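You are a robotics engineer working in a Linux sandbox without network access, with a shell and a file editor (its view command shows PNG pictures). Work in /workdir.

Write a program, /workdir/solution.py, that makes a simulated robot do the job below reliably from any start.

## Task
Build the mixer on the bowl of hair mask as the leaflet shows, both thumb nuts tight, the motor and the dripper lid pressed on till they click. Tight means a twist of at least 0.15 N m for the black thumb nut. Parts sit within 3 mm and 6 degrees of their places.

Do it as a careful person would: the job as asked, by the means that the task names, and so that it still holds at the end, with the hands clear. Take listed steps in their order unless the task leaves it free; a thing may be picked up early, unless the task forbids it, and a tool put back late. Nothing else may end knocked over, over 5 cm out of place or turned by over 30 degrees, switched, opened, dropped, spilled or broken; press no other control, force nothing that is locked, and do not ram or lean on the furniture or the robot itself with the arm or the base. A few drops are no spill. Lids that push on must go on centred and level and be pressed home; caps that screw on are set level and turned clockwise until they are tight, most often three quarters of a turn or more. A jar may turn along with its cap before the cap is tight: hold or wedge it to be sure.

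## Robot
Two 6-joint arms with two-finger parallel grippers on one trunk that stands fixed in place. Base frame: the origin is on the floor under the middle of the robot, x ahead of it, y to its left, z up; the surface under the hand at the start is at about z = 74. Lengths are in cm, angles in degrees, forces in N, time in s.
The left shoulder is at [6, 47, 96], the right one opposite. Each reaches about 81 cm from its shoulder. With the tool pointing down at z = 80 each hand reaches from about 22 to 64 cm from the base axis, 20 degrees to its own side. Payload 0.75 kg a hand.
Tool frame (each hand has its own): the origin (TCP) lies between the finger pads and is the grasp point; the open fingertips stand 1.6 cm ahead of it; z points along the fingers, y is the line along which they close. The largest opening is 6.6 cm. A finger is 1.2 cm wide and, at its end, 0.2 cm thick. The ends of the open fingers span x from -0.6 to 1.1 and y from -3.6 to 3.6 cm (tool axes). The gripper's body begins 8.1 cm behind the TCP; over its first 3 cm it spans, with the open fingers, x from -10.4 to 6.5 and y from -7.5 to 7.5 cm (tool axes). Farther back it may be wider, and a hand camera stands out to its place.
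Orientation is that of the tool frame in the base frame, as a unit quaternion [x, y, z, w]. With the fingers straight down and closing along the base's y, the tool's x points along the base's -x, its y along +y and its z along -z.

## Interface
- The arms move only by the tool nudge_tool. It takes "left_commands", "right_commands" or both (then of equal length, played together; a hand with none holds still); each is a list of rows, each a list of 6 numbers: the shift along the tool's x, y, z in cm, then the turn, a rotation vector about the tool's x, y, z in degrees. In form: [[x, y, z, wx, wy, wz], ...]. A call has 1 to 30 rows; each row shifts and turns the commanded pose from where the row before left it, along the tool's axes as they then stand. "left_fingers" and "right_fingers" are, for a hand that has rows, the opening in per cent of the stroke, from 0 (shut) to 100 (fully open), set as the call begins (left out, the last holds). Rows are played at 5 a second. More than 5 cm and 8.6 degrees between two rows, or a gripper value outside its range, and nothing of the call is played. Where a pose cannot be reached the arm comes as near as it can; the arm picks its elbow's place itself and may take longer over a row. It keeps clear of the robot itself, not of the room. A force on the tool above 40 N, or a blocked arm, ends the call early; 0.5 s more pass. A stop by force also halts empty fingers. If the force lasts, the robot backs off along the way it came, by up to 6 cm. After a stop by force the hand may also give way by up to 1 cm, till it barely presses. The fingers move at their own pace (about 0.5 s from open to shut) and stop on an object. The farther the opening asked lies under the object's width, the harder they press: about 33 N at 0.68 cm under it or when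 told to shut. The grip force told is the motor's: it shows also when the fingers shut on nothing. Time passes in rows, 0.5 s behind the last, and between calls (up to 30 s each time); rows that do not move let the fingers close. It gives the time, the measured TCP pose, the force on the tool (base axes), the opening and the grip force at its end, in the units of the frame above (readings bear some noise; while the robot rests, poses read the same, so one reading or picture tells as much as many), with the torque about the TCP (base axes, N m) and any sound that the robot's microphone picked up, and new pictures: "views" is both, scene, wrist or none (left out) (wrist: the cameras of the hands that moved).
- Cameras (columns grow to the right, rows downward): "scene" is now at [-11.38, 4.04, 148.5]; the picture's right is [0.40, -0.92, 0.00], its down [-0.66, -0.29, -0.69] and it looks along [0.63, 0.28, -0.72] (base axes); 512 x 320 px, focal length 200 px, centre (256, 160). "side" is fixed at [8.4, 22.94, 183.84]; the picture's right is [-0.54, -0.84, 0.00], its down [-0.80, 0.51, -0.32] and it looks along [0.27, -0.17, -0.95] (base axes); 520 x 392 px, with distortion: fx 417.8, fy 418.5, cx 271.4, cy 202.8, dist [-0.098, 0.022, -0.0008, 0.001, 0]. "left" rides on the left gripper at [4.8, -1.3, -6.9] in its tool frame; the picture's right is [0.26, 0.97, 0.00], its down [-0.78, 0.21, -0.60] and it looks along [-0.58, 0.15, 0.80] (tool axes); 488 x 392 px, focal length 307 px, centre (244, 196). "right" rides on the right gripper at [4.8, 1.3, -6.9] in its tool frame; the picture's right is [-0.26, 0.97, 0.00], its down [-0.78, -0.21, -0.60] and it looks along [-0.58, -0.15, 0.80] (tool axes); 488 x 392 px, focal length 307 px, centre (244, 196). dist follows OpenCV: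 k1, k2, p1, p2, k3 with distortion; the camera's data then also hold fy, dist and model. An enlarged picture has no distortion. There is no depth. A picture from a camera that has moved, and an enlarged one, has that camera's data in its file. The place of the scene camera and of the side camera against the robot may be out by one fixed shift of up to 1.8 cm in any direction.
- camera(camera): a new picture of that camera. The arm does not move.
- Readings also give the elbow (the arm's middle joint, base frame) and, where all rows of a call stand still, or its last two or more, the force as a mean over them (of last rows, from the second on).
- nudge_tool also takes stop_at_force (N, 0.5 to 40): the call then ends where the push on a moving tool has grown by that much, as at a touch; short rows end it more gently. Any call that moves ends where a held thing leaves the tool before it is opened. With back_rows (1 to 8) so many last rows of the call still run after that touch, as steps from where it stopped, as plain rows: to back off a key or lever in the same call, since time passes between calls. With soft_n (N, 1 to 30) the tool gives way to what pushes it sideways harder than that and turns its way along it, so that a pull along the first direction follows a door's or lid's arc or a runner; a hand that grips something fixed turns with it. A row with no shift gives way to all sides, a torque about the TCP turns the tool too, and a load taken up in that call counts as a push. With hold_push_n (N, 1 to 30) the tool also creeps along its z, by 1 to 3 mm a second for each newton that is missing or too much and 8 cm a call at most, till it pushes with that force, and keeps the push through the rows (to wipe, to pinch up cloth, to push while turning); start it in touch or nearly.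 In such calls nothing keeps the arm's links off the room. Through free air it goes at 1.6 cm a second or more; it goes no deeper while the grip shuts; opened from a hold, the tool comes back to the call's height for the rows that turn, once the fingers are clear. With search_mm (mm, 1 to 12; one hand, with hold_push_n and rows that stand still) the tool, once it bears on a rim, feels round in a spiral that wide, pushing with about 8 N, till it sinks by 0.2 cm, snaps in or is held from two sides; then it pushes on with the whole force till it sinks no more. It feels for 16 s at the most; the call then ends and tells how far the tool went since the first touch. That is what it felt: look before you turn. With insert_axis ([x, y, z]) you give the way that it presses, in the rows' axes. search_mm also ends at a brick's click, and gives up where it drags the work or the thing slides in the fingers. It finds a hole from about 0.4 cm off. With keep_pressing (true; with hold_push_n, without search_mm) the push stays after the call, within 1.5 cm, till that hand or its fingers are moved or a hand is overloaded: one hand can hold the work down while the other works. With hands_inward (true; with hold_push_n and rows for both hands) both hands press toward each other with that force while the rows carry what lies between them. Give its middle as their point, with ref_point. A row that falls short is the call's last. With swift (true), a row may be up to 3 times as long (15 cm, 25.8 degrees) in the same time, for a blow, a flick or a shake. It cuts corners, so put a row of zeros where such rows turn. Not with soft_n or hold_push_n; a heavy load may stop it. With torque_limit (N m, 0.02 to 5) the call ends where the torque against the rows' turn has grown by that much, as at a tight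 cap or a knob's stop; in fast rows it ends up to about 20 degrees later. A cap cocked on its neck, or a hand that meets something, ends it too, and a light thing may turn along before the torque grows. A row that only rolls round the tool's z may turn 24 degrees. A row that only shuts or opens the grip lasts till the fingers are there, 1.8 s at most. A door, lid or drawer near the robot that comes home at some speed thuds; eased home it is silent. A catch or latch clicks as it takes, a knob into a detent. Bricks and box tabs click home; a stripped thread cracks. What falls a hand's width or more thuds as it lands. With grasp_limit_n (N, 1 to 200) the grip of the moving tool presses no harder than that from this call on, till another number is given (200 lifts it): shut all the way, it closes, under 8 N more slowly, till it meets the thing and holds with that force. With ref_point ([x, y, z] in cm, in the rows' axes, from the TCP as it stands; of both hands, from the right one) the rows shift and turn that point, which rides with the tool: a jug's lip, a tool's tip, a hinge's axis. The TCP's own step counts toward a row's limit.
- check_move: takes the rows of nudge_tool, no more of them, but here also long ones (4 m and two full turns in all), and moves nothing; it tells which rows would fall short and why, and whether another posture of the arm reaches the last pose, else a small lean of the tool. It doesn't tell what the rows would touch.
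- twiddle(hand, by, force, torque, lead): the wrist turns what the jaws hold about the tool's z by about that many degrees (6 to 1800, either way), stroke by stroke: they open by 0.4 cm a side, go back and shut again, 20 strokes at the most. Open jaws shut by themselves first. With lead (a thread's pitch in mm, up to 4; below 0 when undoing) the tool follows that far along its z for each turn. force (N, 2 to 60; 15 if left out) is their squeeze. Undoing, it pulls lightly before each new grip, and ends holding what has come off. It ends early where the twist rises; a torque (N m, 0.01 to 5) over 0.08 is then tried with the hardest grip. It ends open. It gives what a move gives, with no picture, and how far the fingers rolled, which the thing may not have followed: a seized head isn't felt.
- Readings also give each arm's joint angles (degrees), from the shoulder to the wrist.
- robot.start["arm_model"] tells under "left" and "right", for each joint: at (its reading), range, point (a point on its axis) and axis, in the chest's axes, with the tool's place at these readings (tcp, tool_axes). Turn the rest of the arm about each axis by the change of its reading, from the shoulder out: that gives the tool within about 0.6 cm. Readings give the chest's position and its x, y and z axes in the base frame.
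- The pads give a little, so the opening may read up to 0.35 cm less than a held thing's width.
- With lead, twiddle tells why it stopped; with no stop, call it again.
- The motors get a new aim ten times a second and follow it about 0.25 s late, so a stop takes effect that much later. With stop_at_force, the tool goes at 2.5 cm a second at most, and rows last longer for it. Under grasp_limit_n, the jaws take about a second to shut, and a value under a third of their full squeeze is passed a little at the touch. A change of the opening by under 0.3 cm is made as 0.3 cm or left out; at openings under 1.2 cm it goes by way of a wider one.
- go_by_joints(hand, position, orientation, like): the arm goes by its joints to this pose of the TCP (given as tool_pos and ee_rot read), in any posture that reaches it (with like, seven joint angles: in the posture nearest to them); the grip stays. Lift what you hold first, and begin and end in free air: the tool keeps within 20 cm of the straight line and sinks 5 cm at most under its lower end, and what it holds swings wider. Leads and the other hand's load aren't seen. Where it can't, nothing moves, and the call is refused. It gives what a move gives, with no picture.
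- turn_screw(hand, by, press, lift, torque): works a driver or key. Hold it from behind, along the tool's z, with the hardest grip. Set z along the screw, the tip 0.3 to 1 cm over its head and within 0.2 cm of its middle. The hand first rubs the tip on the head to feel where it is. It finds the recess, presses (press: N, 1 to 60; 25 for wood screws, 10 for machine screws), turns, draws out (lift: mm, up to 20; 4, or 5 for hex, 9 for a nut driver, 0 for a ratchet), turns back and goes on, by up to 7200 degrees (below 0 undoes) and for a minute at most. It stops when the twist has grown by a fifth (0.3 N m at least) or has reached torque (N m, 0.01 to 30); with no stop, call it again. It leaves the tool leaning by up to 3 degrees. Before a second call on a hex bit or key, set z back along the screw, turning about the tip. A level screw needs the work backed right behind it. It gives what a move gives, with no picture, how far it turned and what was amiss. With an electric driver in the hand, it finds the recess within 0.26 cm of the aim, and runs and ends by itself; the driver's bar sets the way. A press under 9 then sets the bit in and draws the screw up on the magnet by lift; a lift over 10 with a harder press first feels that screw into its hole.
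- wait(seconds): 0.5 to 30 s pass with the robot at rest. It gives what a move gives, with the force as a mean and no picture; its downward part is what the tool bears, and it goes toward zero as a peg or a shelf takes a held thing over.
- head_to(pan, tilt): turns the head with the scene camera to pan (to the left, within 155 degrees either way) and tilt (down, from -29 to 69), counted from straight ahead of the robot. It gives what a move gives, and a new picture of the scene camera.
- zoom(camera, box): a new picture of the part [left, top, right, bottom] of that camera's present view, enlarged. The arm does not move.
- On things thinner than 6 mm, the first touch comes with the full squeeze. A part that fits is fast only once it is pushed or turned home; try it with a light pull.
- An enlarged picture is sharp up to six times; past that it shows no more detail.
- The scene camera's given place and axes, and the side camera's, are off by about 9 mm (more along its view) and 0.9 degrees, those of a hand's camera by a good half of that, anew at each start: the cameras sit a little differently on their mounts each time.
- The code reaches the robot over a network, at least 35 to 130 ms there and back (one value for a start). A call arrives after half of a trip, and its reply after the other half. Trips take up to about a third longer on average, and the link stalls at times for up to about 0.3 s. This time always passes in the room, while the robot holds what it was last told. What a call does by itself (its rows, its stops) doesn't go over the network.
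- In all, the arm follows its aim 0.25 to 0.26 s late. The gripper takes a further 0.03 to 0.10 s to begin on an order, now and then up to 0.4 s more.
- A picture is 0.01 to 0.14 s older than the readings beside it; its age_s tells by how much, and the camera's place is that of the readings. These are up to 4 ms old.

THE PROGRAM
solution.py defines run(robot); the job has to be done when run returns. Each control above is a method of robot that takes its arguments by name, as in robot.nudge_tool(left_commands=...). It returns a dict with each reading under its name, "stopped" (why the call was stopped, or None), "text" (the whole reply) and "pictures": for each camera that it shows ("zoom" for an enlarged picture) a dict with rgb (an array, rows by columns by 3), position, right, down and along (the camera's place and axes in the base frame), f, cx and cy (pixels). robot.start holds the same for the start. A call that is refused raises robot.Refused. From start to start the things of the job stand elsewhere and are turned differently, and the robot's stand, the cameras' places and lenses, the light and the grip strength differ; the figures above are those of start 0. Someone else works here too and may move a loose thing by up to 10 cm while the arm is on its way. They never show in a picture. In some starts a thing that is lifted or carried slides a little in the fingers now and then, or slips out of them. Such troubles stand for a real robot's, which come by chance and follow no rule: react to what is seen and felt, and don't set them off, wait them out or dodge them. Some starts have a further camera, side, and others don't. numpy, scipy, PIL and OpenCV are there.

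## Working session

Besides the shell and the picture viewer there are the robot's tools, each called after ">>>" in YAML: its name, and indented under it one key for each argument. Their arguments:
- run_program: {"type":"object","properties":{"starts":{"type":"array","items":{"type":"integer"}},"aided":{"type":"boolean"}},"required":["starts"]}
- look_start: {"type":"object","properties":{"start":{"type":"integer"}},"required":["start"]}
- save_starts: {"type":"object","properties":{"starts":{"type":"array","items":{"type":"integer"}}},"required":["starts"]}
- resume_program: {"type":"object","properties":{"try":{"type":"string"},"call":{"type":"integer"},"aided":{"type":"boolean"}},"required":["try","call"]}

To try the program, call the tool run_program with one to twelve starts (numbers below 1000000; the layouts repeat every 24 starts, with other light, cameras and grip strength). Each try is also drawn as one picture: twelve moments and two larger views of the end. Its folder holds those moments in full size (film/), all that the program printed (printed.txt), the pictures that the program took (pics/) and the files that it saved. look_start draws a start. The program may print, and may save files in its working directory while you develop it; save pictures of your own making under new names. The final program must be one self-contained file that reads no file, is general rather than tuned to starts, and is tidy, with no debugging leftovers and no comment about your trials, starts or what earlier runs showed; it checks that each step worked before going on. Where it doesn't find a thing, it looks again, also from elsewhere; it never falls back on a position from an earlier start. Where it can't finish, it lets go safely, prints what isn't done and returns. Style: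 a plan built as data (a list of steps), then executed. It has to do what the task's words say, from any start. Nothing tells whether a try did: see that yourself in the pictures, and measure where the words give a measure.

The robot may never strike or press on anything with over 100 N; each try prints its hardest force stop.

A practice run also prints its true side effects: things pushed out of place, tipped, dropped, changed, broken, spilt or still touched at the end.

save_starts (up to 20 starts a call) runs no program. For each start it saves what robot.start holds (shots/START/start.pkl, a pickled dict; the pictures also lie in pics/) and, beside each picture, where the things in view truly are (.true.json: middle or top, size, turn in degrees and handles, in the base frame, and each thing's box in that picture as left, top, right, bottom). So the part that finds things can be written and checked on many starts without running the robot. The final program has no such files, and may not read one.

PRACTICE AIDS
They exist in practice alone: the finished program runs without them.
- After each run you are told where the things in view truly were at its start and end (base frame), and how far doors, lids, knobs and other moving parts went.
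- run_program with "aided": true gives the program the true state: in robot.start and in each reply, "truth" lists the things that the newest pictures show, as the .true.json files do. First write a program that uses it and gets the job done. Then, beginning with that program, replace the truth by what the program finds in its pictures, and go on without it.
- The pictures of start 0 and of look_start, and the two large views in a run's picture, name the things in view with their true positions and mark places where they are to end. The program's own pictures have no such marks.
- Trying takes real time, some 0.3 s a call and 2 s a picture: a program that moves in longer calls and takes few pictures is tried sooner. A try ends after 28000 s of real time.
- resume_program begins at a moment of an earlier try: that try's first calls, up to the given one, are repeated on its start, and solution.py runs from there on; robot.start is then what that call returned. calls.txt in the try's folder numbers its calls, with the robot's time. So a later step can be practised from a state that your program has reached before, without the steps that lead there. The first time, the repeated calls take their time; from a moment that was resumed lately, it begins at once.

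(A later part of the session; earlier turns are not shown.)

```bash
cd /workdir; cat src/k_fit.py
```

```text
# ---------------------------------------------------------------- fitting a part

PROBES = np.vstack([ring(0.12, 4, 45), ring(0.22, 8), ring(0.34, 8, 22)])
STEP_DOWN = 0.45
PLAINLY = 0.3       # the score of a match that leaves no doubt
THREAD = 0.72       # how far above its seat a nut takes the thread
PITCH = 0.1
NUT_DEPTH = TIP + 0.6
NUT_GAP = 3.4
SWING = 156.0       # how far the hand rolls to either side in a stroke
SNUG = 0.12         # readings of the twist (N m), which hold some friction too
TIGHT = 0.25
WELL_TIGHT = 0.33
PLAY = 12.0         # how far the lid can turn either way on the bowl
DRAGGED = (-11.0, -9.0)   # and where a tight nut leaves it


def seat_error(thing, seat):
    """How far a part is from a frame in the room: sideways, upward and in angle."""
    miss = inverse(seat) @ thing.frame
    return length(miss[:2, 3]), float(miss[2, 3]), max(tilt_of(miss), abs(yaw_of(miss)) * thing.kind.keyed)


def check_seat(bench, arm, thing, proud=0.0):
    """Makes sure that a part sits where it belongs, or at most so much higher."""
    def sits():
        aside, above, angle = seat_error(thing, thing.parent.frame @ thing.seat)
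        return aside < 0.5 and above < proud + 0.3 and angle < 6

    bench.look(arm, thing.parent, [other for other in bench.kin(thing.parent) if other is not thing])
    if (bench.look(arm, thing) or 0) < PLAINLY or not sits():
        bench.inspect(arm, thing, 2, PLAINLY)
        if not sits():
            raise Mishap(f"the {thing.kind.name} does not sit right")


class Descent:
    """The way of a held part down on to its seat."""

    def __init__(self, bench, arm, step, base, seat):
        self.bench, self.arm, self.step, self.base, self.seat = bench, arm, step, base, seat
        self.thing, self.aside = arm.load, np.zeros(2)

    def __enter__(self):
        self.bench.park(self.arm.mate)
        self.bench.travel(self.arm, self.arm.solve(self.tool(self.step.entry + 2)))
        return self

    def __exit__(self, *_):
        """A part that is still in the hand is drawn straight up and clear."""
        if self.arm.load and self.height < self.step.entry + 0.5:
            self.arm.glide(shift(z=self.step.entry + 1.2 - self.height) @ self.arm.frame, 0.2, free=False)

    def tool(self, height):
        place = self.base.frame @ self.seat @ shift(z=height)
        if self.step.guide:
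            shaft = self.bench.fitted[self.step.guide].frame
            top = carry(shaft, (0, 0, min(carry(inverse(shaft), place[:3, 3])[2], BEATER.shape.hull[:, 2].max())))
            place = shift(*(top - place[:3, 3])[:2] * np.clip((height - 0.6) / (self.step.entry - 1.2), 0, 1)) @ place
        return shift(*self.aside) @ place @ inverse(self.thing.local)

    @property
    def height(self):
        return seat_error(self.thing, self.base.frame @ self.seat)[1]

    def hover(self, height, within=0.04):
        self.arm.glide(self.tool(height))
        self.arm.settle(self.tool(height), self.thing.local[:3, 3], within)

    def line_up(self):
        bench, arm = self.bench, self.arm
        self.hover(self.step.entry + 2.0, 0.1)
        check_load(bench, arm)
        if bench.look(arm, self.base, bench.kin(self.base)) == 0:
            raise Lost(self.base)
        if np.isinf(strain(arm.solve(self.tool(0)))) or length(difference(self.tool(self.step.entry + 2.0), arm.frame)[:3]) > 2:
            raise Mishap(f"the {self.thing.kind.name} is not over its place")
        self.hover(self.step.entry + 0.3)

    def sink(self, height):
        """Goes down toward a height, and tells whether the way was free."""
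        stopped = self.arm.glide(self.tool(height), 0.15, free=False)
        return not stopped and self.height - height < (0.25 if self.arm.push > 5.5 else 0.8)

    def feel_down(self, end=0.0):
        """Lowers the part step by step. Where it is held up, lifts it a little and tries again a hair to the side."""
        probes, aim = list(PROBES), self.height
        while self.height > end + 0.15:
            aim = max(min(aim, self.height) - STEP_DOWN, min(end - 0.2, aim - 0.15))
            if not self.sink(aim):
                aim = self.height
                if aim < max(end + 0.28, self.step.slides):
                    break
                self.arm.glide(self.tool(aim + 0.3), 0.3, free=False)
                if not probes:
                    raise Mishap(f"the {self.thing.kind.name} does not go on")
                self.aside = probes.pop(0)
                self.arm.settle(self.tool(aim + 0.2), self.thing.local[:3, 3], 0.04, 2)

    def check_entered(self, play):
        """Makes sure that the part has found its way, and has not just given way in the fingers."""
        check_load(self.bench, self.arm)
        self.bench.look(self.arm, self.base, self.bench.kin(self.base))
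        aside, _, angle = seat_error(self.thing, self.base.frame @ self.seat)
        if aside > play or angle > 12:
            raise Mishap(f"the {self.thing.kind.name} has missed its place")

    def release(self):
        self.arm.glide(self.tool(self.height), 0.2, free=False)
        height = self.height
        let_go(self.arm, parent=self.base)
        self.thing.local = shift(z=-max(height, 0) * 0.7 - min(height, 0)) @ self.thing.local
        self.thing.loosen((0, 0, 0.4 * max(height, 0)), 0)
        self.arm.glide(self.arm.frame @ shift(z=-BACK), 0.4, free=False)


def lay(descent):
    descent.line_up()
    if descent.step.slides:
        descent.feel_down(descent.step.entry - 1.5)
        descent.check_entered(0.5)
    descent.feel_down()
    descent.sink(max(descent.height - 0.55, -0.25))
    descent.release()


def press_till_click(arm, tool, point, forces):
    """Presses down harder and harder, unless the fingers slip. Tells whether a click was heard."""
    def clicked():
        return "snap" in arm.heard or "click" in arm.heard

    for force in forces:
        if clicked() or arm.frame[2, 3] < tool[2, 3] - 0.6 or arm.press(tool, -UP, force, point):
            break
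    return clicked()


def snap_on(descent):
    arm, thing = descent.arm, descent.thing
    descent.line_up()
    arm.heard = ""
    descent.feel_down(0.12)
    thing.clicked = press_till_click(arm, descent.tool(0.1), thing.local[:3, 3], (10, 15, 19, 23, 26, 29))
    descent.release()


def press_home(bench, step):
    """Presses a part that has not clicked yet with the fingertips, from above."""
    thing = bench.fitted[step.base]
    if not thing.clicked:
        bench.inspect(bench.left, thing)
        gap, top = thing.kind.face
        holds = np.array([shift(0.34 + 0.5 * np.sign(pitch), 0, TIP + 0.3) @ turn(1, 180 + pitch) @ shift(z=-top) @ SPINS
                          for pitch in (0, 12, -12, 24, -24)])
        arm, hold, width = easiest(bench, thing, Grips(holds, np.full(5, gap - 2 * LEEWAY), np.array([0, 0.3, 0.3, 0.8, 0.8])))
        reach_for(bench, arm, thing, hold, width)
        arm.heard, tool = "", arm.frame @ shift(z=0.3)
        thing.clicked = press_till_click(arm, tool, (0, 0, TIP), (8, 20, 26, 30, 33, 36, 40, 45))
        arm.glide(tool @ shift(z=-BACK), 0.3, free=False)
        check_seat(bench, arm, thing)
        if not thing.clicked:
            raise Mishap(f"no click of the {thing.kind.name} was heard")


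def holds_nut(arm):
    return 1.6 < arm.gap < 2.5


def tighten(arm):
    """Bears down and turns on in small steps while the twist grows. Gives the greatest mean of two readings in a row."""
    last, twists = 0.0, [0.0]
    while arm.rolled < SWING + 8 and twists[-1] < WELL_TIGHT and (len(twists) < 7 or max(twists[-4:]) > max(twists[:-4]) + 0.03):
        onward = linkage(arm.mirror, arm.aim)[-1] @ shift(z=np.clip((11 - arm.push) / 35, -0.1, 0.2)) @ turn(2, 3)
        if arm.send([postures(arm.mirror, onward)], rest=4) or not holds_nut(arm):
            break
        twists.append((last + arm.twist) / 2)
        last = arm.twist
    return max(twists)


def over_nut(arm, nut, height):
    """The posture in which the hand takes a nut on its stud, rolled back for a stroke."""
    joints = arm.solve(nut.parent.frame @ nut.seat @ shift(z=height + NUT_DEPTH) @ turn(1, 180))
    return np.r_[joints[:5], -arm.mirror * SWING]


def stroke(arm, tool, height, snug=False):
    """Turns a nut as far as the wrist goes, or till it resists. Gives its new height and the twist."""
    arm.press(tool, -UP, 7, PAD)
    twist = tighten(arm) if snug else 0.0
    for _ in range(12):
        if twist < SNUG and holds_nut(arm) and arm.rolled < SWING - 5:
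            stopped = arm.roll(SWING - arm.rolled, 24 if height > 0.3 else 7, torque_limit=0.1)
            twist = tighten(arm) if holds_nut(arm) and (stopped or arm.twist > SNUG) else 0.0
    return max(height - PITCH * (arm.rolled + SWING) / 360, 0), twist


def leave_nut(arm, nut, lid, height):
    """Eases off and opens the fingers. They stay round the nut, with their tips clear of the cover."""
    nut.attach(lid, nut.seat @ shift(z=height), doubt((0.02, 0.02, 0.2), 1.0))
    lid.loosen((0.08, 0.08, 0.01), (0.1, 0.1, 2.5))
    arm.send([arm.lead(arm.joints)], 0.5, 2, gap=NUT_GAP)
    sunk = arm.tool_at(over_nut(arm, nut, height))[2, 3] - arm.frame[2, 3]
    if sunk > 0.1:
        arm.glide(shift(z=sunk + 0.1) @ arm.frame, 0.3, free=False)


def start_nut(descent):
    """Sets a nut on its stud and gives it a first turn. From then on it must not be lifted: the lid would come along."""
    arm, nut = descent.arm, descent.thing
    descent.seat = descent.seat @ turn(2, SWING + arm.rolled)
    arm.roll(-SWING - arm.rolled)
    descent.line_up()
    descent.sink(THREAD - 0.1)
    try:
        descent.check_entered(0.25)
    except Mishap:
        arm.roll(-10)   # it may have caught the thread all the same
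        raise
    tool, arm.load = descent.tool(THREAD), None
    nut.attach(descent.base, inverse(descent.base.frame) @ nut.frame, doubt(0.1, 2.0))
    height, _ = stroke(arm, tool, THREAD)
    leave_nut(arm, nut, descent.base, height)
    nut.loosen((0.1, 0.1, 0.2), 2.0)
    withdraw(arm, NUT_GAP)


def tighten_nut(bench, step):
    """Runs a nut down its stud stroke by stroke, and turns it tight."""
    nut, lid, twist, enough = bench.fitted[step.base], bench.fitted["lid"], 0.0, TIGHT
    arm = min(bench.arms, key=lambda arm: strain(over_nut(arm, nut, BACK)))
    bench.park(arm.mate)
    bench.travel(arm, over_nut(arm, nut, BACK), NUT_GAP)
    bench.look(arm, lid, bench.all(COVER))
    if not bench.look(arm, nut):
        bench.inspect(arm, nut)
        bench.travel(arm, over_nut(arm, nut, BACK), NUT_GAP)
    height = float(np.clip((nut.local - nut.seat)[2, 3], 0, THREAD))
    arm.glide(arm.tool_at(over_nut(arm, nut, height)), 0.3)
    for _ in range(14):
        tool = arm.tool_at(over_nut(arm, nut, height))
        arm.settle(tool, PAD, 0.08, 2)
        arm.fingers(0)
        if not holds_nut(arm):
            break
        height, twist = stroke(arm, tool, height, twist >= SNUG or height < 0.1)
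        held = holds_nut(arm)
        leave_nut(arm, nut, lid, height)
        if twist >= enough or not held:
            break
        enough = max(enough - 0.015 * (twist >= SNUG), 0.2)
        arm.roll(-SWING - arm.rolled)
        bench.look(arm, nut, bench.all(COVER))
    withdraw(arm, NUT_GAP)
    nut.loosen((0.02, 0.02, 0.3), 0.1)
    lid.loosen((0.1, 0.1, 0.01), (0.1, 0.1, 3))
    check_seat(bench, arm, nut)
    bench.dragged = True
    if twist < enough:
        raise Mishap("the thumb nut does not get tight")


def centre_bowl(lid, dragged):
    """The bowl is hard to see under its lid; takes it to be centred there, and turned within the lid's play."""
    bowl, belief, askew = lid.parent, lid.belief, yaw_of(inverse(lid.seat) @ lid.local)
    slip = turn(2, np.clip(askew, *DRAGGED if dragged else (-PLAY, PLAY)) - askew) @ shift(*-lid.local[:2, 3])
    bowl.local, lid.local = bowl.local @ inverse(slip), slip @ lid.local
    under, centring = np.zeros((Belief.SIZE, 6)), np.eye(Belief.SIZE)
    under[lid.slot], under[bowl.slot] = np.eye(6), -np.linalg.solve(bowl.own_motion(lid.centre), lid.own_motion(lid.centre))
    centring[:, lid.slot] -= under * (1, 1, 0, 0, 0, 0)
    belief.cov = centring @ belief.cov @ centring.T + under @ doubt((0.1, 0.1, 0), (0, 0, 0.5 + dragged)) @ under.T


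def lid_askew(bench):
    """How far the lid is turned on the bowl. The bowl's own turn shows in the beaters' hubs, through the glass."""
    bowl, lid, cover, arm, seen = bench.bowl, bench.fitted["lid"], bench.fitted["cover"], bench.left, 0
    bench.inspect(arm, cover)
    centre_bowl(lid, bench.dragged)
    bench.dragged = False
    for _ in bench.tour(arm, carry(bowl.frame, 3 * UP), 26, 4, 22):
        view = bench.snap(arm, [lid])
        for part in (cover, lid):
            bench.measure(arm.camera, view, part)
        view = bench.snap(arm, bench.all(BEATER))
        for beater in bench.all(BEATER):
            lean = turn_between(UP, carry(lid.local @ inverse(lid.seat) @ beater.seat, 8 * UP) - carry(beater.seat, 1.5 * UP))
            upright = shift(*beater.seat[:3, 3]) @ turn(2, yaw_of(beater.local))
            beater.attach(bowl, nudged(upright, np.r_[0, 0, 0, lean], carry(upright, 1.5 * UP)), doubt((0.15, 0.15, 0.02), (2, 2, 30)))
            seen += bool(bench.measure(arm.camera, view, beater, 0.28))
        if seen >= 2:
            break
    return yaw_of(inverse(lid.seat) @ lid.local)


def square_lid(bench, step):
    """Tightening drags the lid round on the bowl; takes what stands on it and turns it back."""
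    lid, handle = bench.fitted["lid"], bench.fitted[step.base]
    for attempt in range(4):
        askew = lid_askew(bench)
        if abs(askew) < (2.5 if handle.kind is COVER and attempt < 2 else 4):
            return
        if attempt < 3:
            arm, hold, width = easiest(bench, handle, grips_of(handle.kind))
            reach_for(bench, arm, handle, hold, width)
            arm.fingers(0)
            goal = nudged(arm.frame, np.r_[0, 0, 0, 0, 0, -askew], lid.frame[:3, 3])
            arm.glide(goal, 0.1, free=False)
            arm.glide(goal)
            withdraw(arm, opening(width))
            lid.attach(bench.bowl, lid.seat, doubt((0.15, 0.15, 0.05), (0.3, 0.3, 3.0)))
    raise Mishap("the lid stays askew")
```

```bash
cd /workdir; cat src/m_job.py
```

```text
# ---------------------------------------------------------------- the job


def stud_strain(bench, frame):
    """How awkward it is to turn the nuts, were the bowl at this frame."""
    tools = np.array([[frame @ shift(*xy, z) @ turn(1, 180) for z in (15, 19.5)] for xy in STUDS])
    return np.min([strain(arm.solve(tools) * (1, 1, 1, 1, 1, 0)).max(1) for arm in bench.arms], 0).max()


def draw_bowl_near(bench, step):
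    """Where the hands can't get straight over the nuts, draws the bowl nearer by its rim."""
    bowl = bench.bowl
    for _ in range(3):
        if stud_strain(bench, bowl.frame) < 0.4:
            return
        bench.inspect(bench.left, bowl)
        others = [t.body for t in bench.things if t.root is not bowl]
        wall = np.array([(*xy, z, 0.3) for radius, z in ((6.1, 0.4), (6.5, 2.5), (7, 5), (7.5, 8.5)) for xy in ring(radius, 48)])
        options = []
        for way in (shift(x, y) for x in np.arange(-20, 0.1, 1.0) for y in np.arange(-10, 14.1, 1.0)):
            if (way @ bowl.frame)[0, 3] > 37 and stud_strain(bench, shift(0.7, -0.7) @ way @ bowl.frame) < 0.3:
                sweep = np.array([shift(*share * way[:3, 3]) @ bowl.frame for share in (0.25, 0.5, 0.75, 1)])
                room = room_for(spread_balls(sweep, wall), others, 2.0).min()
                if room > 0.3:
                    options.append((length(way[:3, 3]) - 1.5 * room, way))
        if not options:
            raise Mishap("there is no room to draw the bowl nearer")
        way = min(options, key=lambda option: option[0])[1]
        side = turn(2, np.degrees(np.arctan2(way[1, 3], way[0, 3])) - yaw_of(bowl.frame)) @ shift(7.5, 0, 8.4)
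        holds = inverse(np.array([side @ turn(1, 180 + lean) @ turn(2, np.array([90, -90])) for lean in (6, 13, 20)]))
        onward = reach_costs(bench, bench.left, bowl, holds, np.full(3, 1.2), way @ bowl.frame, 1.0)
        arm, hold, width = easiest(bench, bowl, Grips(holds, np.full(3, 1.2), np.array([0, 0.4, 1.0])), onward)
        reach_for(bench, arm, bowl, hold, width)
        arm.fingers(0)
        start = arm.frame
        arm.glide(way @ start, 0.12, free=False)
        bowl.local = shift(*(arm.frame - start)[:2, 3]) @ bowl.local
        bowl.loosen((0.5, 0.5, 0.01), (0.01, 0.01, 8))
        arm.relax()
        withdraw(arm, opening(width))
        bench.inspect(arm, bowl, 2)
    if stud_strain(bench, bowl.frame) >= 0.4:
        raise Mishap("the bowl stays too far away")


def put_away(bench, arm):
    """Frees a hand. The drip pin would roll, so it goes back into its holder where that can be done."""
    thing, board = arm.load, bench.boards[0]
    if thing.kind is PIN:
        step = Step("drip pin put away", None, seats=(PIN_IN_HOLDER,), entry=5.6, slides=3.3)
        with suppress(Mishap):
            check_load(bench, arm)
            move, seat = Ways(bench, thing, step, board).next_move(arm)
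            if move == "fit":
                with Descent(bench, arm, step, board, seat) as descent:
                    lay(descent)
                thing.attach(None, thing.frame, doubt(0.3, 2.0))
                return
    if arm.load:
        put_down(bench, arm)
    else:
        lose(bench, thing)


def hook_nearer(bench, thing):
    """Puts the drip pin into the hole of a part that no hand gets at, and slides the part to a better place."""
    pin, corners = bench.all(PIN)[0], carry(thing.frame, thing.kind.shape.hull)
    seat = inverse(thing.frame) @ shift(*thing.centre[:2], corners[:, 2].min() + 0.5)
    with bring(bench, pin, Step("hook", None, seats=(seat,), entry=np.ptp(corners[:, 2]) - 0.5, slant=70), thing) as descent:
        arm = descent.arm
        way = slide_way(bench, arm, thing, descent.tool(0))
        descent.line_up()
        descent.feel_down()
        start = arm.frame
        arm.glide(way @ start, 0.15, free=False)
        thing.local = shift(*(arm.frame - start)[:2, 3]) @ thing.local
        thing.stir(0.3, 20.0)
    put_away(bench, arm)


def fetch_nearer(bench, thing):
    """Gets a part that no good grip reaches to where the hands have more choice."""
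    holed = thing.kind in (NUT, BUSH, ORANGE, BLUE, CAP, DRIPPER) and abs(wrap(tilt_of(thing.frame), 180)) < 12
    try:
        grip = rough_grip(bench, thing)
    except Mishap:
        if not holed:
            raise
        grip = None
    if holed and (grip is None or len(thing.failed_grips) % 3 == 2):
        hook_nearer(bench, thing)
    else:
        lift_nearer(bench, thing, *grip)


def bring(bench, thing, step, base):
    """Takes a part from where it lies to the hand that can fit it. Gives the descent that is left to do."""
    if thing.missing:
        search(bench, thing)
    ways = None
    for _ in range(8):
        arm = next((arm for arm in bench.arms if arm.load), None)
        if arm is None:
            arm = bench.left if thing.centre[1] > 3 else bench.right
            bench.park(arm.mate)
            if thing.parent is None:
                identify(bench, arm, thing)
            else:
                bench.inspect(arm, thing, 2)
            lift = max(thing.kind.lift, step.entry + 0.5 if thing.parent else 0)
            ways = Ways(bench, thing, step, base)
            grip = ways.first_grip(lift)
            if grip is None:
                fetch_nearer(bench, thing)
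                continue
            arm, hold, width = grip
            pick(bench, arm, thing, hold, width, lift)
        ways = ways or Ways(bench, thing, step, base)
        move, target = ways.next_move(arm)
        if move == "fit":
            return Descent(bench, arm, step, base, target)
        {"stage": stage, "pass": hand_over}[move](bench, arm, target)
    raise Mishap(f"the {thing.kind.name} does not get to its place")


def mount(bench, step):
    """Fetches a part and puts it on its seat."""
    spare = [thing for thing in bench.all(step.kind) if thing not in bench.fitted.values()]
    thing = min(spare, key=lambda t: (t.parent is None, t.missing, t.tries, length(t.centre - bench.bowl.centre)))
    thing.tries += 1
    if not any(arm.load for arm in bench.arms):
        bench.park(bench.right)
        bench.inspect(bench.left, bench.fitted[step.base])
    with bring(bench, thing, step, bench.fitted[step.base]) as descent:
        thing.seat = descent.seat
        step.finish(descent)
    check_seat(bench, descent.arm, thing, step.proud)
    bench.fitted[step.name] = thing
    if step.kind is LID and thing.seat[0, 0] < 0:
        bench.fitted["beater 1"], bench.fitted["beater 2"] = bench.fitted["beater 2"], bench.fitted["beater 1"]


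@dataclass
class Step:
    name: str
    action: object
    base: str = "bowl"    # the fitted part that carries the new one, or that the step works on
    kind: Kind = None
    seats: tuple = ()     # the new part's frame in its base's; either one where there are two
    entry: float = 0.0    # how far above its seat it first may touch
    finish: object = lay
    proud: float = 0.0    # how far above its seat it may stay for now
    slant: float = 110    # the greatest angle between the hand and the part's axis
    guide: str = ""       # the shaft that it slides down on
    slides: float = 0.0   # from how far above its seat it slides home by itself
    tries: int = 8
    vital: bool = True    # the work can't go on without it


PLAN = [
    Step("survey of the bench", survey, tries=3),
    Step("pins in the bowl", find_pins, tries=3),
    Step("bowl within reach", draw_bowl_near, tries=1, vital=False),
    *[Step(f"beater {n}", mount, "bowl", BEATER, (shift(*xy, 1.3),), entry=2.5) for n, xy in enumerate(SHAFTS, 1)],
    Step("bowl within reach, with the beaters out of its way", draw_bowl_near, tries=3, vital=False),
    Step("lid", mount, "bowl", LID, (shift(z=9.3), shift(z=9.3) @ turn(2, 180)), entry=3.8),
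    *[Step(f"bush {n}", mount, "lid", BUSH, (shift(*xy, -0.49),), entry=3.0, guide=f"beater {n}")
      for n, xy in enumerate(SHAFTS, 1)],
    *[Step(f"orange gear {n}", mount, "lid", ORANGE, (shift(*xy, 0.91),), entry=1.6, guide=f"beater {n}")
      for n, xy in enumerate(SHAFTS, 1)],
    Step("blue gear", mount, "lid", BLUE, (shift(*DRIVE, 0.9),), entry=2.4),
    Step("cover", mount, "lid", COVER, (shift(),), entry=4.2, proud=0.1),
    Step("thumb nut 1", mount, "lid", NUT, (shift(*STUDS[0], 3.26),), entry=0.9, finish=start_nut, proud=THREAD, slant=5),
    Step("thumb nut 1 tight", tighten_nut, "thumb nut 1", tries=4),
    Step("thumb nut 2", mount, "lid", NUT, (shift(*STUDS[1], 3.26),), entry=0.9, finish=start_nut, proud=THREAD, slant=5),
    Step("thumb nut 2 tight", tighten_nut, "thumb nut 2", tries=4),
    Step("thumb nut 1 still tight", tighten_nut, "thumb nut 1", tries=3, vital=False),
    Step("lid square on the bowl", square_lid, "cover", tries=2, vital=False),
    Step("motor", mount, "cover", MOTOR, (shift(*DRIVE, 3.26),), entry=1.6, finish=snap_on, proud=0.2, slant=50),
    Step("motor clicked", press_home, "motor", tries=2, vital=False),
    Step("dripper", mount, "lid", DRIPPER, (shift(*SPOUT, -1.2),), entry=1.2),
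    Step("dripper lid", mount, "dripper", CAP, (shift(z=5.7),), entry=0.5, finish=snap_on, proud=0.2, slant=50),
    Step("dripper lid clicked", press_home, "dripper lid", tries=2, vital=False),
    Step("drip pin", mount, "dripper lid", PIN, (shift(z=1.5 - 5.52),), entry=5.6, slant=95, slides=3.3),
    Step("lid still square", square_lid, "motor", tries=2, vital=False),
]


def take_back(bench, thing):
    """Counts a part as not fitted any more."""
    for name in [name for name, fitted in bench.fitted.items() if fitted is thing is not bench.bowl]:
        del bench.fitted[name]
        bench.done.discard(name)


def lose(bench, thing):
    """Gives a thing up as missing, unless fitted parts ride on it that would hide it. A clicked lid goes with its dripper."""
    capped = [cap for cap in bench.all(CAP) if cap.clicked and cap in bench.fitted.values()]
    thing = thing.parent if thing in capped else thing
    if all(t.parent is not thing or t.kind is BEATER or t in capped for t in bench.fitted.values()):
        for rider in bench.things:
            if rider.parent is thing and rider not in bench.fitted.values():
                lose(bench, rider)
        fall = 0.0 if thing.root is bench.bowl else carry(thing.frame, thing.kind.shape.hull)[:, 2].min() - TABLE_Z
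        thing.false_places.append(thing.centre[:2])
        thing.attach(None, shift(z=-fall) @ thing.frame, doubt(1.0, 10.0))
        thing.missing = True
        take_back(bench, thing)


def reseat(bench):
    """Takes the mixer's parts that seem well off their seats to be on them after all. Tells whether there were any."""
    astray = [part for part in bench.kin(bench.bowl)
              if length(difference(part.local, part.seat)[:3]) > 0.8 or tilt_of(part.local) > 7]
    for part in astray:
        part.attach(part.parent, part.seat, doubt(0.1, 2.0))
    return bool(astray)


def back_off(bench, arm):
    """Takes a hand out of a tight place, upward or backward."""
    for _ in range(2):
        ways = np.array([arm.joints, arm.raised(arm.joints, 4), arm.solve(arm.frame @ shift(z=-4))])
        halves = bench.clearance(arm, (ways + arm.joints) / 2, limit=1.5)
        room = np.where(np.isfinite(strain(ways)), bench.clearance(arm, ways, limit=1.5) + halves, -np.inf)
        if room.argmax():
            arm.follow([ways[room.argmax()]], 0.3, free=False)


def recover(bench, mishap, start_anew):
    """Gets the hands clear after a mishap, and finds again what was lost."""
    for arm in sorted(bench.arms, key=lambda arm: bool(arm.load)):
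        thing = arm.load
        if thing:
            arm.fingers(0)
            if arm.shut_on_nothing:
                let_go(arm, opening(arm.width))
                lose(bench, thing)
        back_off(bench, arm)
    for arm in bench.arms:
        if arm.load and start_anew:
            with suppress(Mishap):
                put_away(bench, arm)
    lost = mishap.thing if isinstance(mishap, Lost) and mishap.thing.parent not in bench.arms else None
    if lost and lost.root is not bench.bowl:
        lose(bench, lost)
    if lost or start_anew or any(thing.missing for thing in bench.things):
        view = overlook(bench)
        if not follow_bowl(bench, view) and lost and not lost.missing and not reseat(bench):
            lose(bench, lost)
        review(bench, bench.head, view)
    if bench.bowl.missing:
        search(bench, bench.bowl)


def execute(bench, plan):
    """Works through the plan, always at the first step that isn't done. Gives the names of the steps that failed."""
    setbacks, passed_over = Counter(), []
    while todo := [step for step in plan if step.name not in bench.done and step.name not in passed_over]:
        step = todo[0]
        try:
            for arm in bench.arms:
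                if arm.load and arm.load.kind is not step.kind:
                    put_away(bench, arm)
            step.action(bench, step)
            bench.done.add(step.name)
        except (*TROUBLES, bench.robot.Refused) as mishap:
            print(f"{step.name}: {mishap}")
            setbacks[step.name] += 1
            with suppress(*TROUBLES, bench.robot.Refused):
                recover(bench, mishap, setbacks[step.name] % 3 == 0)
            if setbacks[step.name] >= step.tries:
                if step.vital:
                    break
                passed_over.append(step.name)
        for dripper in bench.all(DRIPPER):
            if tilt_of(dripper.local) > 7:
                take_back(bench, dripper)
    return [step.name for step in plan if step.name not in bench.done]


def run(robot):
    bench = Bench(robot)
    undone = execute(bench, PLAN)
    for arm in bench.arms:
        with suppress(*TROUBLES, robot.Refused):
            if arm.load:
                put_away(bench, arm)
            bench.park(arm)
    print("Not done: " + ", ".join(undone) if undone else "The mixer is built.")
```

```bash
cd /workdir; cat src/h_takestock.py; cat src/h_spot.py
```

```text
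# ---------------------------------------------------------------- finding the things

LIKELY = {HOLDER_BOARD: 0.15, PEG_BOARD: 0.15, LEAFLET: 0.15, BOWL: 0.2, ORANGE: 0.25, BLUE: 0.25, PIN: 0.25, BEATER: 0.27}
RIVALS = ((HOLDER_BOARD,), (PEG_BOARD,), (LEAFLET,), (BOWL, LID, COVER, MOTOR, DRIPPER),
          (ORANGE, BLUE, CAP, NUT, BUSH, PIN), (BEATER,))
LEAFLET_PLACES = list(product((72, 88), (0, 16, 32)))
GAPS = (6.6, 5.0, 3.6, 6.6, 4.3, 5.8, 6.6, 3.0)


def ground(bench, thing, frame, camera):
    """Takes a sighting into the belief: the thing rests on a board or on the table, and flat if it is clear of all edges."""
    kind, eye = thing.kind, camera.frame[:3, 3]

    def lowered(frame, level):
        ray = carry(frame, kind.shape.centre) - eye
        return shift(*ray * (level - carry(frame, kind.shape.hull)[:, 2].min()) / ray[2]) @ frame

    raised = lowered(frame, BOARD_Z)
    inside = bench.over_board(carry(raised, np.vstack([kind.shape.centre, kind.shape.hull])))
    on_board = kind not in STEADY and inside[0] > 0 and (inside.min() > 0 or abs(wrap(tilt_of(frame), 90)) < 8)
    level = BOARD_Z if on_board else TABLE_Z
    lies_flat = abs(wrap(tilt_of(frame), 360 if kind.keyed else 180)) < 12
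    if kind in STEADY or (inside.min() > 0.7 or inside.max() < -0.9) and lies_flat:
        frame = nudged(frame, np.r_[0, 0, 0, turn_between(frame[:3, 2], UP * frame[2, 2])], carry(frame, kind.shape.centre))
        height, lean = (0.04, 0.25) if kind.keyed else (0.25, 3.0)
    else:
        height, lean = 0.4, 3.0 if kind.keyed else 9.0
    spin = 50 if kind is BOWL else 4 if kind.keyed else 30 if tilt_of(frame) < 12 else 9
    thing.put(lowered(frame, level), camera, (0.4, 0.4, height), (lean, lean, spin))


def homes_of(bench, thing):
    """Where a thing was last seen, if ever, and the board that its like lie on."""
    return np.array([thing.centre] * int(thing.centre[2] > 50) + [bench.boards[thing.kind in (BEATER, BUSH, LID)].centre])


def seen_twice(bench, camera, thing):
    """Whether a thing lies where its twin does, or on the same line of sight."""
    eye = camera.frame[:3, 3]
    return any(not is_free(thing.kind, thing.frame, [twin.body])
               or length(cross(unit(thing.centre - eye), twin.centre - eye)) < 0.3 * thing.kind.shape.radius
               for twin in bench.all(thing.kind) if twin is not thing and not twin.missing)


def look_for(bench, camera, things, found):
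    """Shares sightings out among missing things, the likeliest first. The rest are kept as leads."""
    def worth(thing, seen):
        centre = carry(seen.frame, thing.kind.shape.centre)
        astray = np.linalg.norm((centre - homes_of(bench, thing))[:, :2], axis=1).min() * (thing.kind not in STEADY)
        doubted = sum(length(centre[:2] - place) < 3 for place in thing.false_places)
        unlikely = (0.25 if camera is bench.head else 0.04) * np.clip((astray - 22) / 20, 0, 1) + 0.0001 * astray
        return seen.score - unlikely - 0.08 * doubted

    offers = [(worth(thing, seen), thing, seen) for thing in things for seen in found if seen.kind is thing.kind]
    for score, thing, seen in sorted(offers, key=lambda offer: -offer[0]):
        if thing.missing and is_free(thing.kind, seen.frame, bench.screens(thing)):
            if score > LIKELY.get(thing.kind, 0.3):
                state = bench.belief.state()
                ground(bench, thing, seen.frame, camera)
                if seen_twice(bench, camera, thing):
                    bench.belief.go_back(state)
            elif score > (0.17 if camera is bench.head else 0.22):
                thing.leads.append((score, carry(seen.frame, thing.kind.shape.centre)))


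def review(bench, camera, view):
    """Checks the loose parts that a picture should show, and then looks for all that is missing."""
    view.frame = camera.frame
    for thing in bench.things:
        if thing.parent is None and not thing.missing and thing.kind not in STEADY:
            view.screens = []
            whole = view.outline(*thing.body)[3].sum()
            view.screens = bench.screens(thing)
            in_picture = view.holds(view.project(carry(thing.frame, thing.kind.shape.hull))).all()
            if in_picture and view.outline(*thing.body)[3].sum() > 0.75 * whole:
                thing.missing = True
                found = sightings(view, thing.kind, [thing.centre], 2.0, [thing.frame], 3)
                for seen in found:
                    agrees = length(carry(seen.frame, thing.kind.shape.centre) - thing.centre) < 1.2
                    seen.score += 0.06 * (agrees and seen.score > 0.2 and seen.frame[:3, 2] @ thing.frame[:3, 2] > 0.96)
                look_for(bench, camera, [thing], found)
                thing.missing &= all(seen.score < 0.16 for seen in found)
    spacing = 16 if camera is bench.head else 6
    places = [(x, y) for x in range(23 + spacing // 2, 73, spacing) for y in range(-46 + spacing // 2, 82, spacing)]
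    for kinds in RIVALS:
        view.screens, missing, found = bench.screens(None), [thing for thing in bench.all(*kinds) if thing.missing], []
        for kind in dict.fromkeys(thing.kind for thing in missing):
            holder = [bench.boards[0].frame @ PIN_IN_HOLDER] * (kind is PIN)
            held = [seen for seen in sightings(view, PIN, [], 0, holder) if seen.score > 0.35]
            found += held or sightings(view, kind, LEAFLET_PLACES if kind is LEAFLET else places, 0.6 * spacing)
        look_for(bench, camera, missing, found)


def search(bench, thing):
    """Looks for a missing thing with the hands' cameras: where it seems to be, else ever farther from its home."""
    home, followed = homes_of(bench, thing)[0], []
    grid = map(np.array, product((32, 46, 60), range(-34, 72, 15), (BOARD_Z,)))
    points = [home] + sorted(grid, key=lambda point: length(home - point))
    while thing.missing and points:
        for score, lead in sorted(thing.leads, key=lambda lead: -lead[0]):
            if score > 0.17 + 0.02 * len(followed) and all(length(lead - other) > 3 for other in followed):
                followed.append(lead)
                points.insert(0, lead)
                break
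        point = points.pop(0)
        arm = bench.left if point[1] > 5 else bench.right
        if not arm.load:
            bench.park(arm.mate)
            for _ in bench.tour(arm, point, 21, 1):
                review(bench, arm.camera, bench.snap(arm))
    thing.leads = []
    if thing.missing:
        raise Mishap(f"the {thing.kind.name} is not to be found")


def overlook(bench):
    for arm in bench.arms:
        bench.park(arm)
    return bench.overview()


def follow_bowl(bench, view):
    """Finds the bowl with what is built on it in a picture of the whole bench. Tells whether it has been moved."""
    mark = bench.fitted.get("cover") or bench.fitted.get("lid")
    if mark is None:
        return False
    before, best, outcome = mark.frame, 0.0, None
    for far, angle, least in ((4, 25, 0.3), (6, 75, 0.36)):
        with bench.belief.trial():
            bench.bowl.loosen((far, far, 0.02), (0.05, 0.05, angle))
            score = bench.measure(bench.head, view, mark, least) or 0
            if score > best + 0.05:
                moved = length(difference(mark.frame, before) * (1, 1, 0, 0, 0, 0.15)) > 1.5
                best, outcome = score, bench.belief.state() if moved else None
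        if best > 0.5:
            break
    if outcome:
        bench.belief.go_back(outcome)
        bench.bowl.loosen((0.4, 0.4, 0.01), (0.01, 0.01, 2))
    return bool(outcome)


def calibrate(bench, arm, targets):
    """Looks at large things from postures far apart, and so learns the errors of the arm and its camera."""
    looks, before = [], bench.belief.cov.copy()
    for gap, thing in zip(GAPS, [thing for thing in targets if not thing.missing] * len(GAPS)):
        options = bench.vantages(arm, thing.centre, 15 + 1.2 * thing.kind.shape.radius)
        if len(options):
            apart = [np.linalg.norm((options - joints) * (1, 1, 1, 1, 1, 0.5), axis=1) for joints, *_ in looks]
            bench.travel(arm, options[np.min(apart, 0).argmax() if looks else 0], gap)
            view = bench.snap(arm)
            looks.append((arm.joints, arm.gap, view))

    def take_in(first, least):
        """Goes through the looks from one of them on. Gives how well they agree with each other."""
        agreement = 0.0
        for arm.joints, arm.gap, view in looks[first:] + looks[:first]:
            bench.measure_fingers(arm, view)
            view.frame, view.screens = arm.camera.frame, [arm.body]
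            shown = {thing: view.outline(*thing.body)[3].sum() for thing in bench.all(BOWL, LID, COVER, MOTOR, *BOARDS)}
            for thing in sorted(shown, key=shown.get, reverse=True):
                if shown[thing] > least:
                    agreement += max((bench.measure(arm.camera, view, thing) or 0) - 0.3, 0) * shown[thing]
        return agreement

    def tried(first):
        with bench.belief.trial():
            return take_in(first, 130)

    first = max(range(len(looks)), key=tried, default=0)
    take_in(first, 130)
    bench.belief.cov = before
    take_in(first, 60)
    arm.note(arm.reply)
    bench.park(arm)


def survey(bench, step):
    review(bench, bench.head, overlook(bench))
    for thing in bench.all(*STEADY):
        if thing.missing:
            search(bench, thing)
    calibrate(bench, bench.right, bench.all(COVER, MOTOR))
    calibrate(bench, bench.left, bench.all(BOWL, LID))
    for thing in bench.things:
        if thing.missing:
            search(bench, thing)


def find_pins(bench, step):
    """The bowl's turn shows only in its two small pins: looks for them all round, from above."""
    bowl, arm = bench.bowl, bench.left
    for _ in bench.tour(arm, bowl.centre, 23, 3):
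        bowl.loosen(0, (0, 0, 60))
        view = bench.snap(arm, [bowl], 2.0)
        if bench.find(arm.camera, view, bowl):
            view.frame = arm.camera.frame
            if fit_edges(view, Shape(*PINS), bowl.frame, np.linalg.inv(doubt(0.05, 0.3)), (3, 2)).score > 0.2:
                return
    raise Lost(bowl)


def afloat(bench, thing):
    """How far a loose part seems to hang over what it should rest on, or to be sunk in it."""
    corners = carry(thing.frame, thing.kind.shape.hull)
    inside, bottom = bench.over_board(corners), corners[:, 2].min()
    return abs(bottom - np.clip(bottom, BOARD_Z if inside.min() > 0.3 else TABLE_Z, BOARD_Z if inside.max() > -0.3 else TABLE_Z))


def identify(bench, arm, thing):
    """Looks closely at a loose part from two sides, to be sure of how it lies."""
    looks, guesses = [], []
    for _ in bench.tour(arm, thing.centre, 15 + thing.kind.shape.radius, 2):
        if not looks:
            review(bench, arm.camera, bench.snap(arm))
        if thing.missing:
            raise Lost(thing)
        view = bench.snap(arm, [thing], 2.5)
        view.screens = bench.screens(thing)
        looks.append((arm.joints, view))
        for seen in sightings(view, thing.kind, [thing.centre], 1.2, [thing.frame], 2):
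            novel = all(length(other[:3, 2] - seen.frame[:3, 2]) > 0.15 for _, other in guesses)
            if len(guesses) < 3 + 2 * len(looks) and novel:
                guesses.append((arm.joints, seen.frame))

    def adopt(guess):
        """Takes a guess into the belief. Gives the length of the edges that bear it out."""
        arm.joints, frame = guess
        ground(bench, thing, frame, arm.camera)
        evidence = 0.0
        for arm.joints, view in looks:
            score = bench.measure(arm.camera, view, thing, 0.27)
            evidence += max((score or 0) - 0.22, 0) * np.sqrt(view.outline(*thing.body)[3].sum())
        return evidence * np.exp(-2.5 * afloat(bench, thing) ** 2)

    def tried(guess):
        with bench.belief.trial():
            return adopt(guess) * (1.1 if tilt_of(thing.frame) < 35 else 1)

    if not guesses or adopt(max(guesses, key=tried)) < 0.8:
        raise Lost(thing)


# ---------------------------------------------------------------- making out parts in a picture


@dataclass
class Sighting:
    kind: Kind
    frame: np.ndarray
    score: float


@cache
def resting_frames(kind):
    """For each tilt at which a part may lie, its frames at all turns, with its middle over the origin."""
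    shape, found = kind.shape, []
    for tilt in kind.rests:
        upright = tilt % 180 == 0
        whole = kind.period if upright else 360
        count = max(int(whole / np.clip(40 / max(shape.half[:2 if upright else 3]), 5, 30)), 1)
        frame = turn(1, tilt) @ turn(2, 0 if upright else kind.period / 2)
        frame = shift(*-carry(frame, shape.centre)[:2], -carry(frame, shape.hull)[:, 2].min()) @ frame
        found.append(turn(2, (np.arange(count) / count - 0.5) * whole) @ frame)
    return found


def rating(edges, tints):
    return (edges + 0.15) * np.sqrt(np.clip(tints, 0, 0.6))


def hunches(view, kind, rests, place, radius):
    """Rough matches of a part that lies in one of some ways within a radius of a place on the bench."""
    shape, scale = kind.shape, view.scale(place)
    stride = 2 if shape.radius * scale < 70 else 4 if shape.radius * scale < 180 else 8
    span, frames = int(radius * scale / stride) + 1, shift(*place) @ rests
    if not view.holds(view.project(place), -stride * span / 2) or view.tint_votes(shape, frames[0], span, stride).max() < 0.16:
        return
    blend = np.mean if kind is BEATER else np.min
    votes = np.array([rating(blend(view.edge_votes(shape, frame, span, stride), 0), view.tint_votes(shape, frame, span, stride))
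                      for frame in frames])
    for _ in range(4):
        k, row, column = cheapest(-votes)
        centre = carry(frames[k], shape.centre)
        moved = view.on_level(view.project(centre) + stride * (np.array([column, row]) - span), centre[2])
        yield Sighting(kind, shift(*moved - centre) @ frames[k], float(votes.max()))
        if kind in BOARDS:
            votes[np.abs(wrap(np.arange(len(votes)) - k, len(votes))) < 3] = 0
        else:
            apart = int(0.6 * shape.half[0] * scale / stride) + 2
            votes[:, max(row - apart, 0):row + apart, max(column - apart, 0):column + apart] = 0


def sharpened(view, kind, frame):
    """Fits a rough match closely, and rates it by its edges and its colours. Most parts stand upright."""
    shape = kind.shape
    size = shape.radius * view.scale(carry(frame, shape.centre))
    firm = np.linalg.inv(doubt(1.0, (0.5, 0.5, 10) if kind in STEADY else 12))
    reaches = (26, 18, 12, 8, 4, 2) if size > 100 else (8, 6, 4, 2) if size > 40 else (4, 3, 2)
    fit = fit_edges(view, shape, frame, firm, reaches)
    edges = (fit.worst + fit.score * fit.seen / (fit.seen + 10)) / 2
    if kind is BEATER:   # any straight edge is much like its shaft
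        edges = min(edges, 2 * fit.worst)
    tints = view.tint_votes(shape, fit.frame, 0, 2)[0, 0]
    return Sighting(kind, fit.frame, float(rating(edges + 0.06 * (tilt_of(fit.frame) < 35), tints)))


def is_free(kind, frame, bodies):
    """Whether a part can be at a frame without lying within another part."""
    parts = [body for body in bodies if PLANK not in body[0].solids or kind in BOARDS]
    for shape, other in parts:
        if shape is kind.shape and length(carry(frame - other, shape.centre)[:2]) < 1.6 and frame[:3, 2] @ other[:3, 2] > 0.85:
            return False
    return np.mean(room_for(spread_balls(frame, filling_of(kind) * (1, 1, 1, 0))[:, None], parts) < 0.3) < 0.35


def clutter_in(view):
    """Folded clothes beside the work: large patches that are much less red than the table, as low blocks."""
    red, green, _ = np.moveaxis(np.log(view.rgb.astype(np.float32) + 6), 2, 0)
    bare = list(product(range(70, 86, 2), range(-50, -10, 2), (TABLE_Z,)))
    columns, rows = np.clip(view.project(bare), 0, view.size - 1).astype(int).T
    count, patches = cv2.connectedComponents(np.uint8(red - green < np.median((red - green)[rows, columns]) - 0.28))
    blocks = []
    for patch in range(1, count):
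        pixels = np.argwhere(patches == patch)[:, ::-1]
        if len(pixels) > 150:
            outline = np.array([view.on_level(pixel, TABLE_Z + 2)[:2] for pixel in cv2.convexHull(pixels)[:, 0]])
            if np.ptp(outline, axis=0).min() > 16 and outline[:, 1].min() > 45:
                blocks.append((Shape(prism(outline, TABLE_Z, TABLE_Z + 3.5, None)), shift()))
    return blocks


def sightings(view, kind, places, radius, guesses=(), count=10):
    """Frames at which the picture may show a part, near the places or at the guesses, the likeliest first."""
    screens, view.screens, frames = view.screens, [], list(guesses)
    level = TABLE_Z if kind in STEADY else BOARD_Z
    for rests in resting_frames(kind):
        chosen = []
        rough = [hunch for place in places for hunch in hunches(view, kind, rests, np.r_[place[:2], level], radius)]
        for hunch in sorted(rough, key=lambda hunch: -hunch.score):
            apart = [difference(hunch.frame, other, kind.shape.centre) * (1, 1, 1, 0, 0, 0.02 * kind.shape.radius * kind.keyed)
                     for other in chosen[:count]]
            novel = all(length(way) > 0.3 * kind.shape.radius for way in apart)
            if len(chosen) < count and novel and is_free(kind, hunch.frame, screens):
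                chosen.append(hunch.frame)
        frames += chosen
    view.screens = screens
    found = [sharpened(view, kind, frame) for frame in frames]
    return sorted((seen for seen in found if is_free(kind, seen.frame, screens)), key=lambda seen: -seen.score)
```

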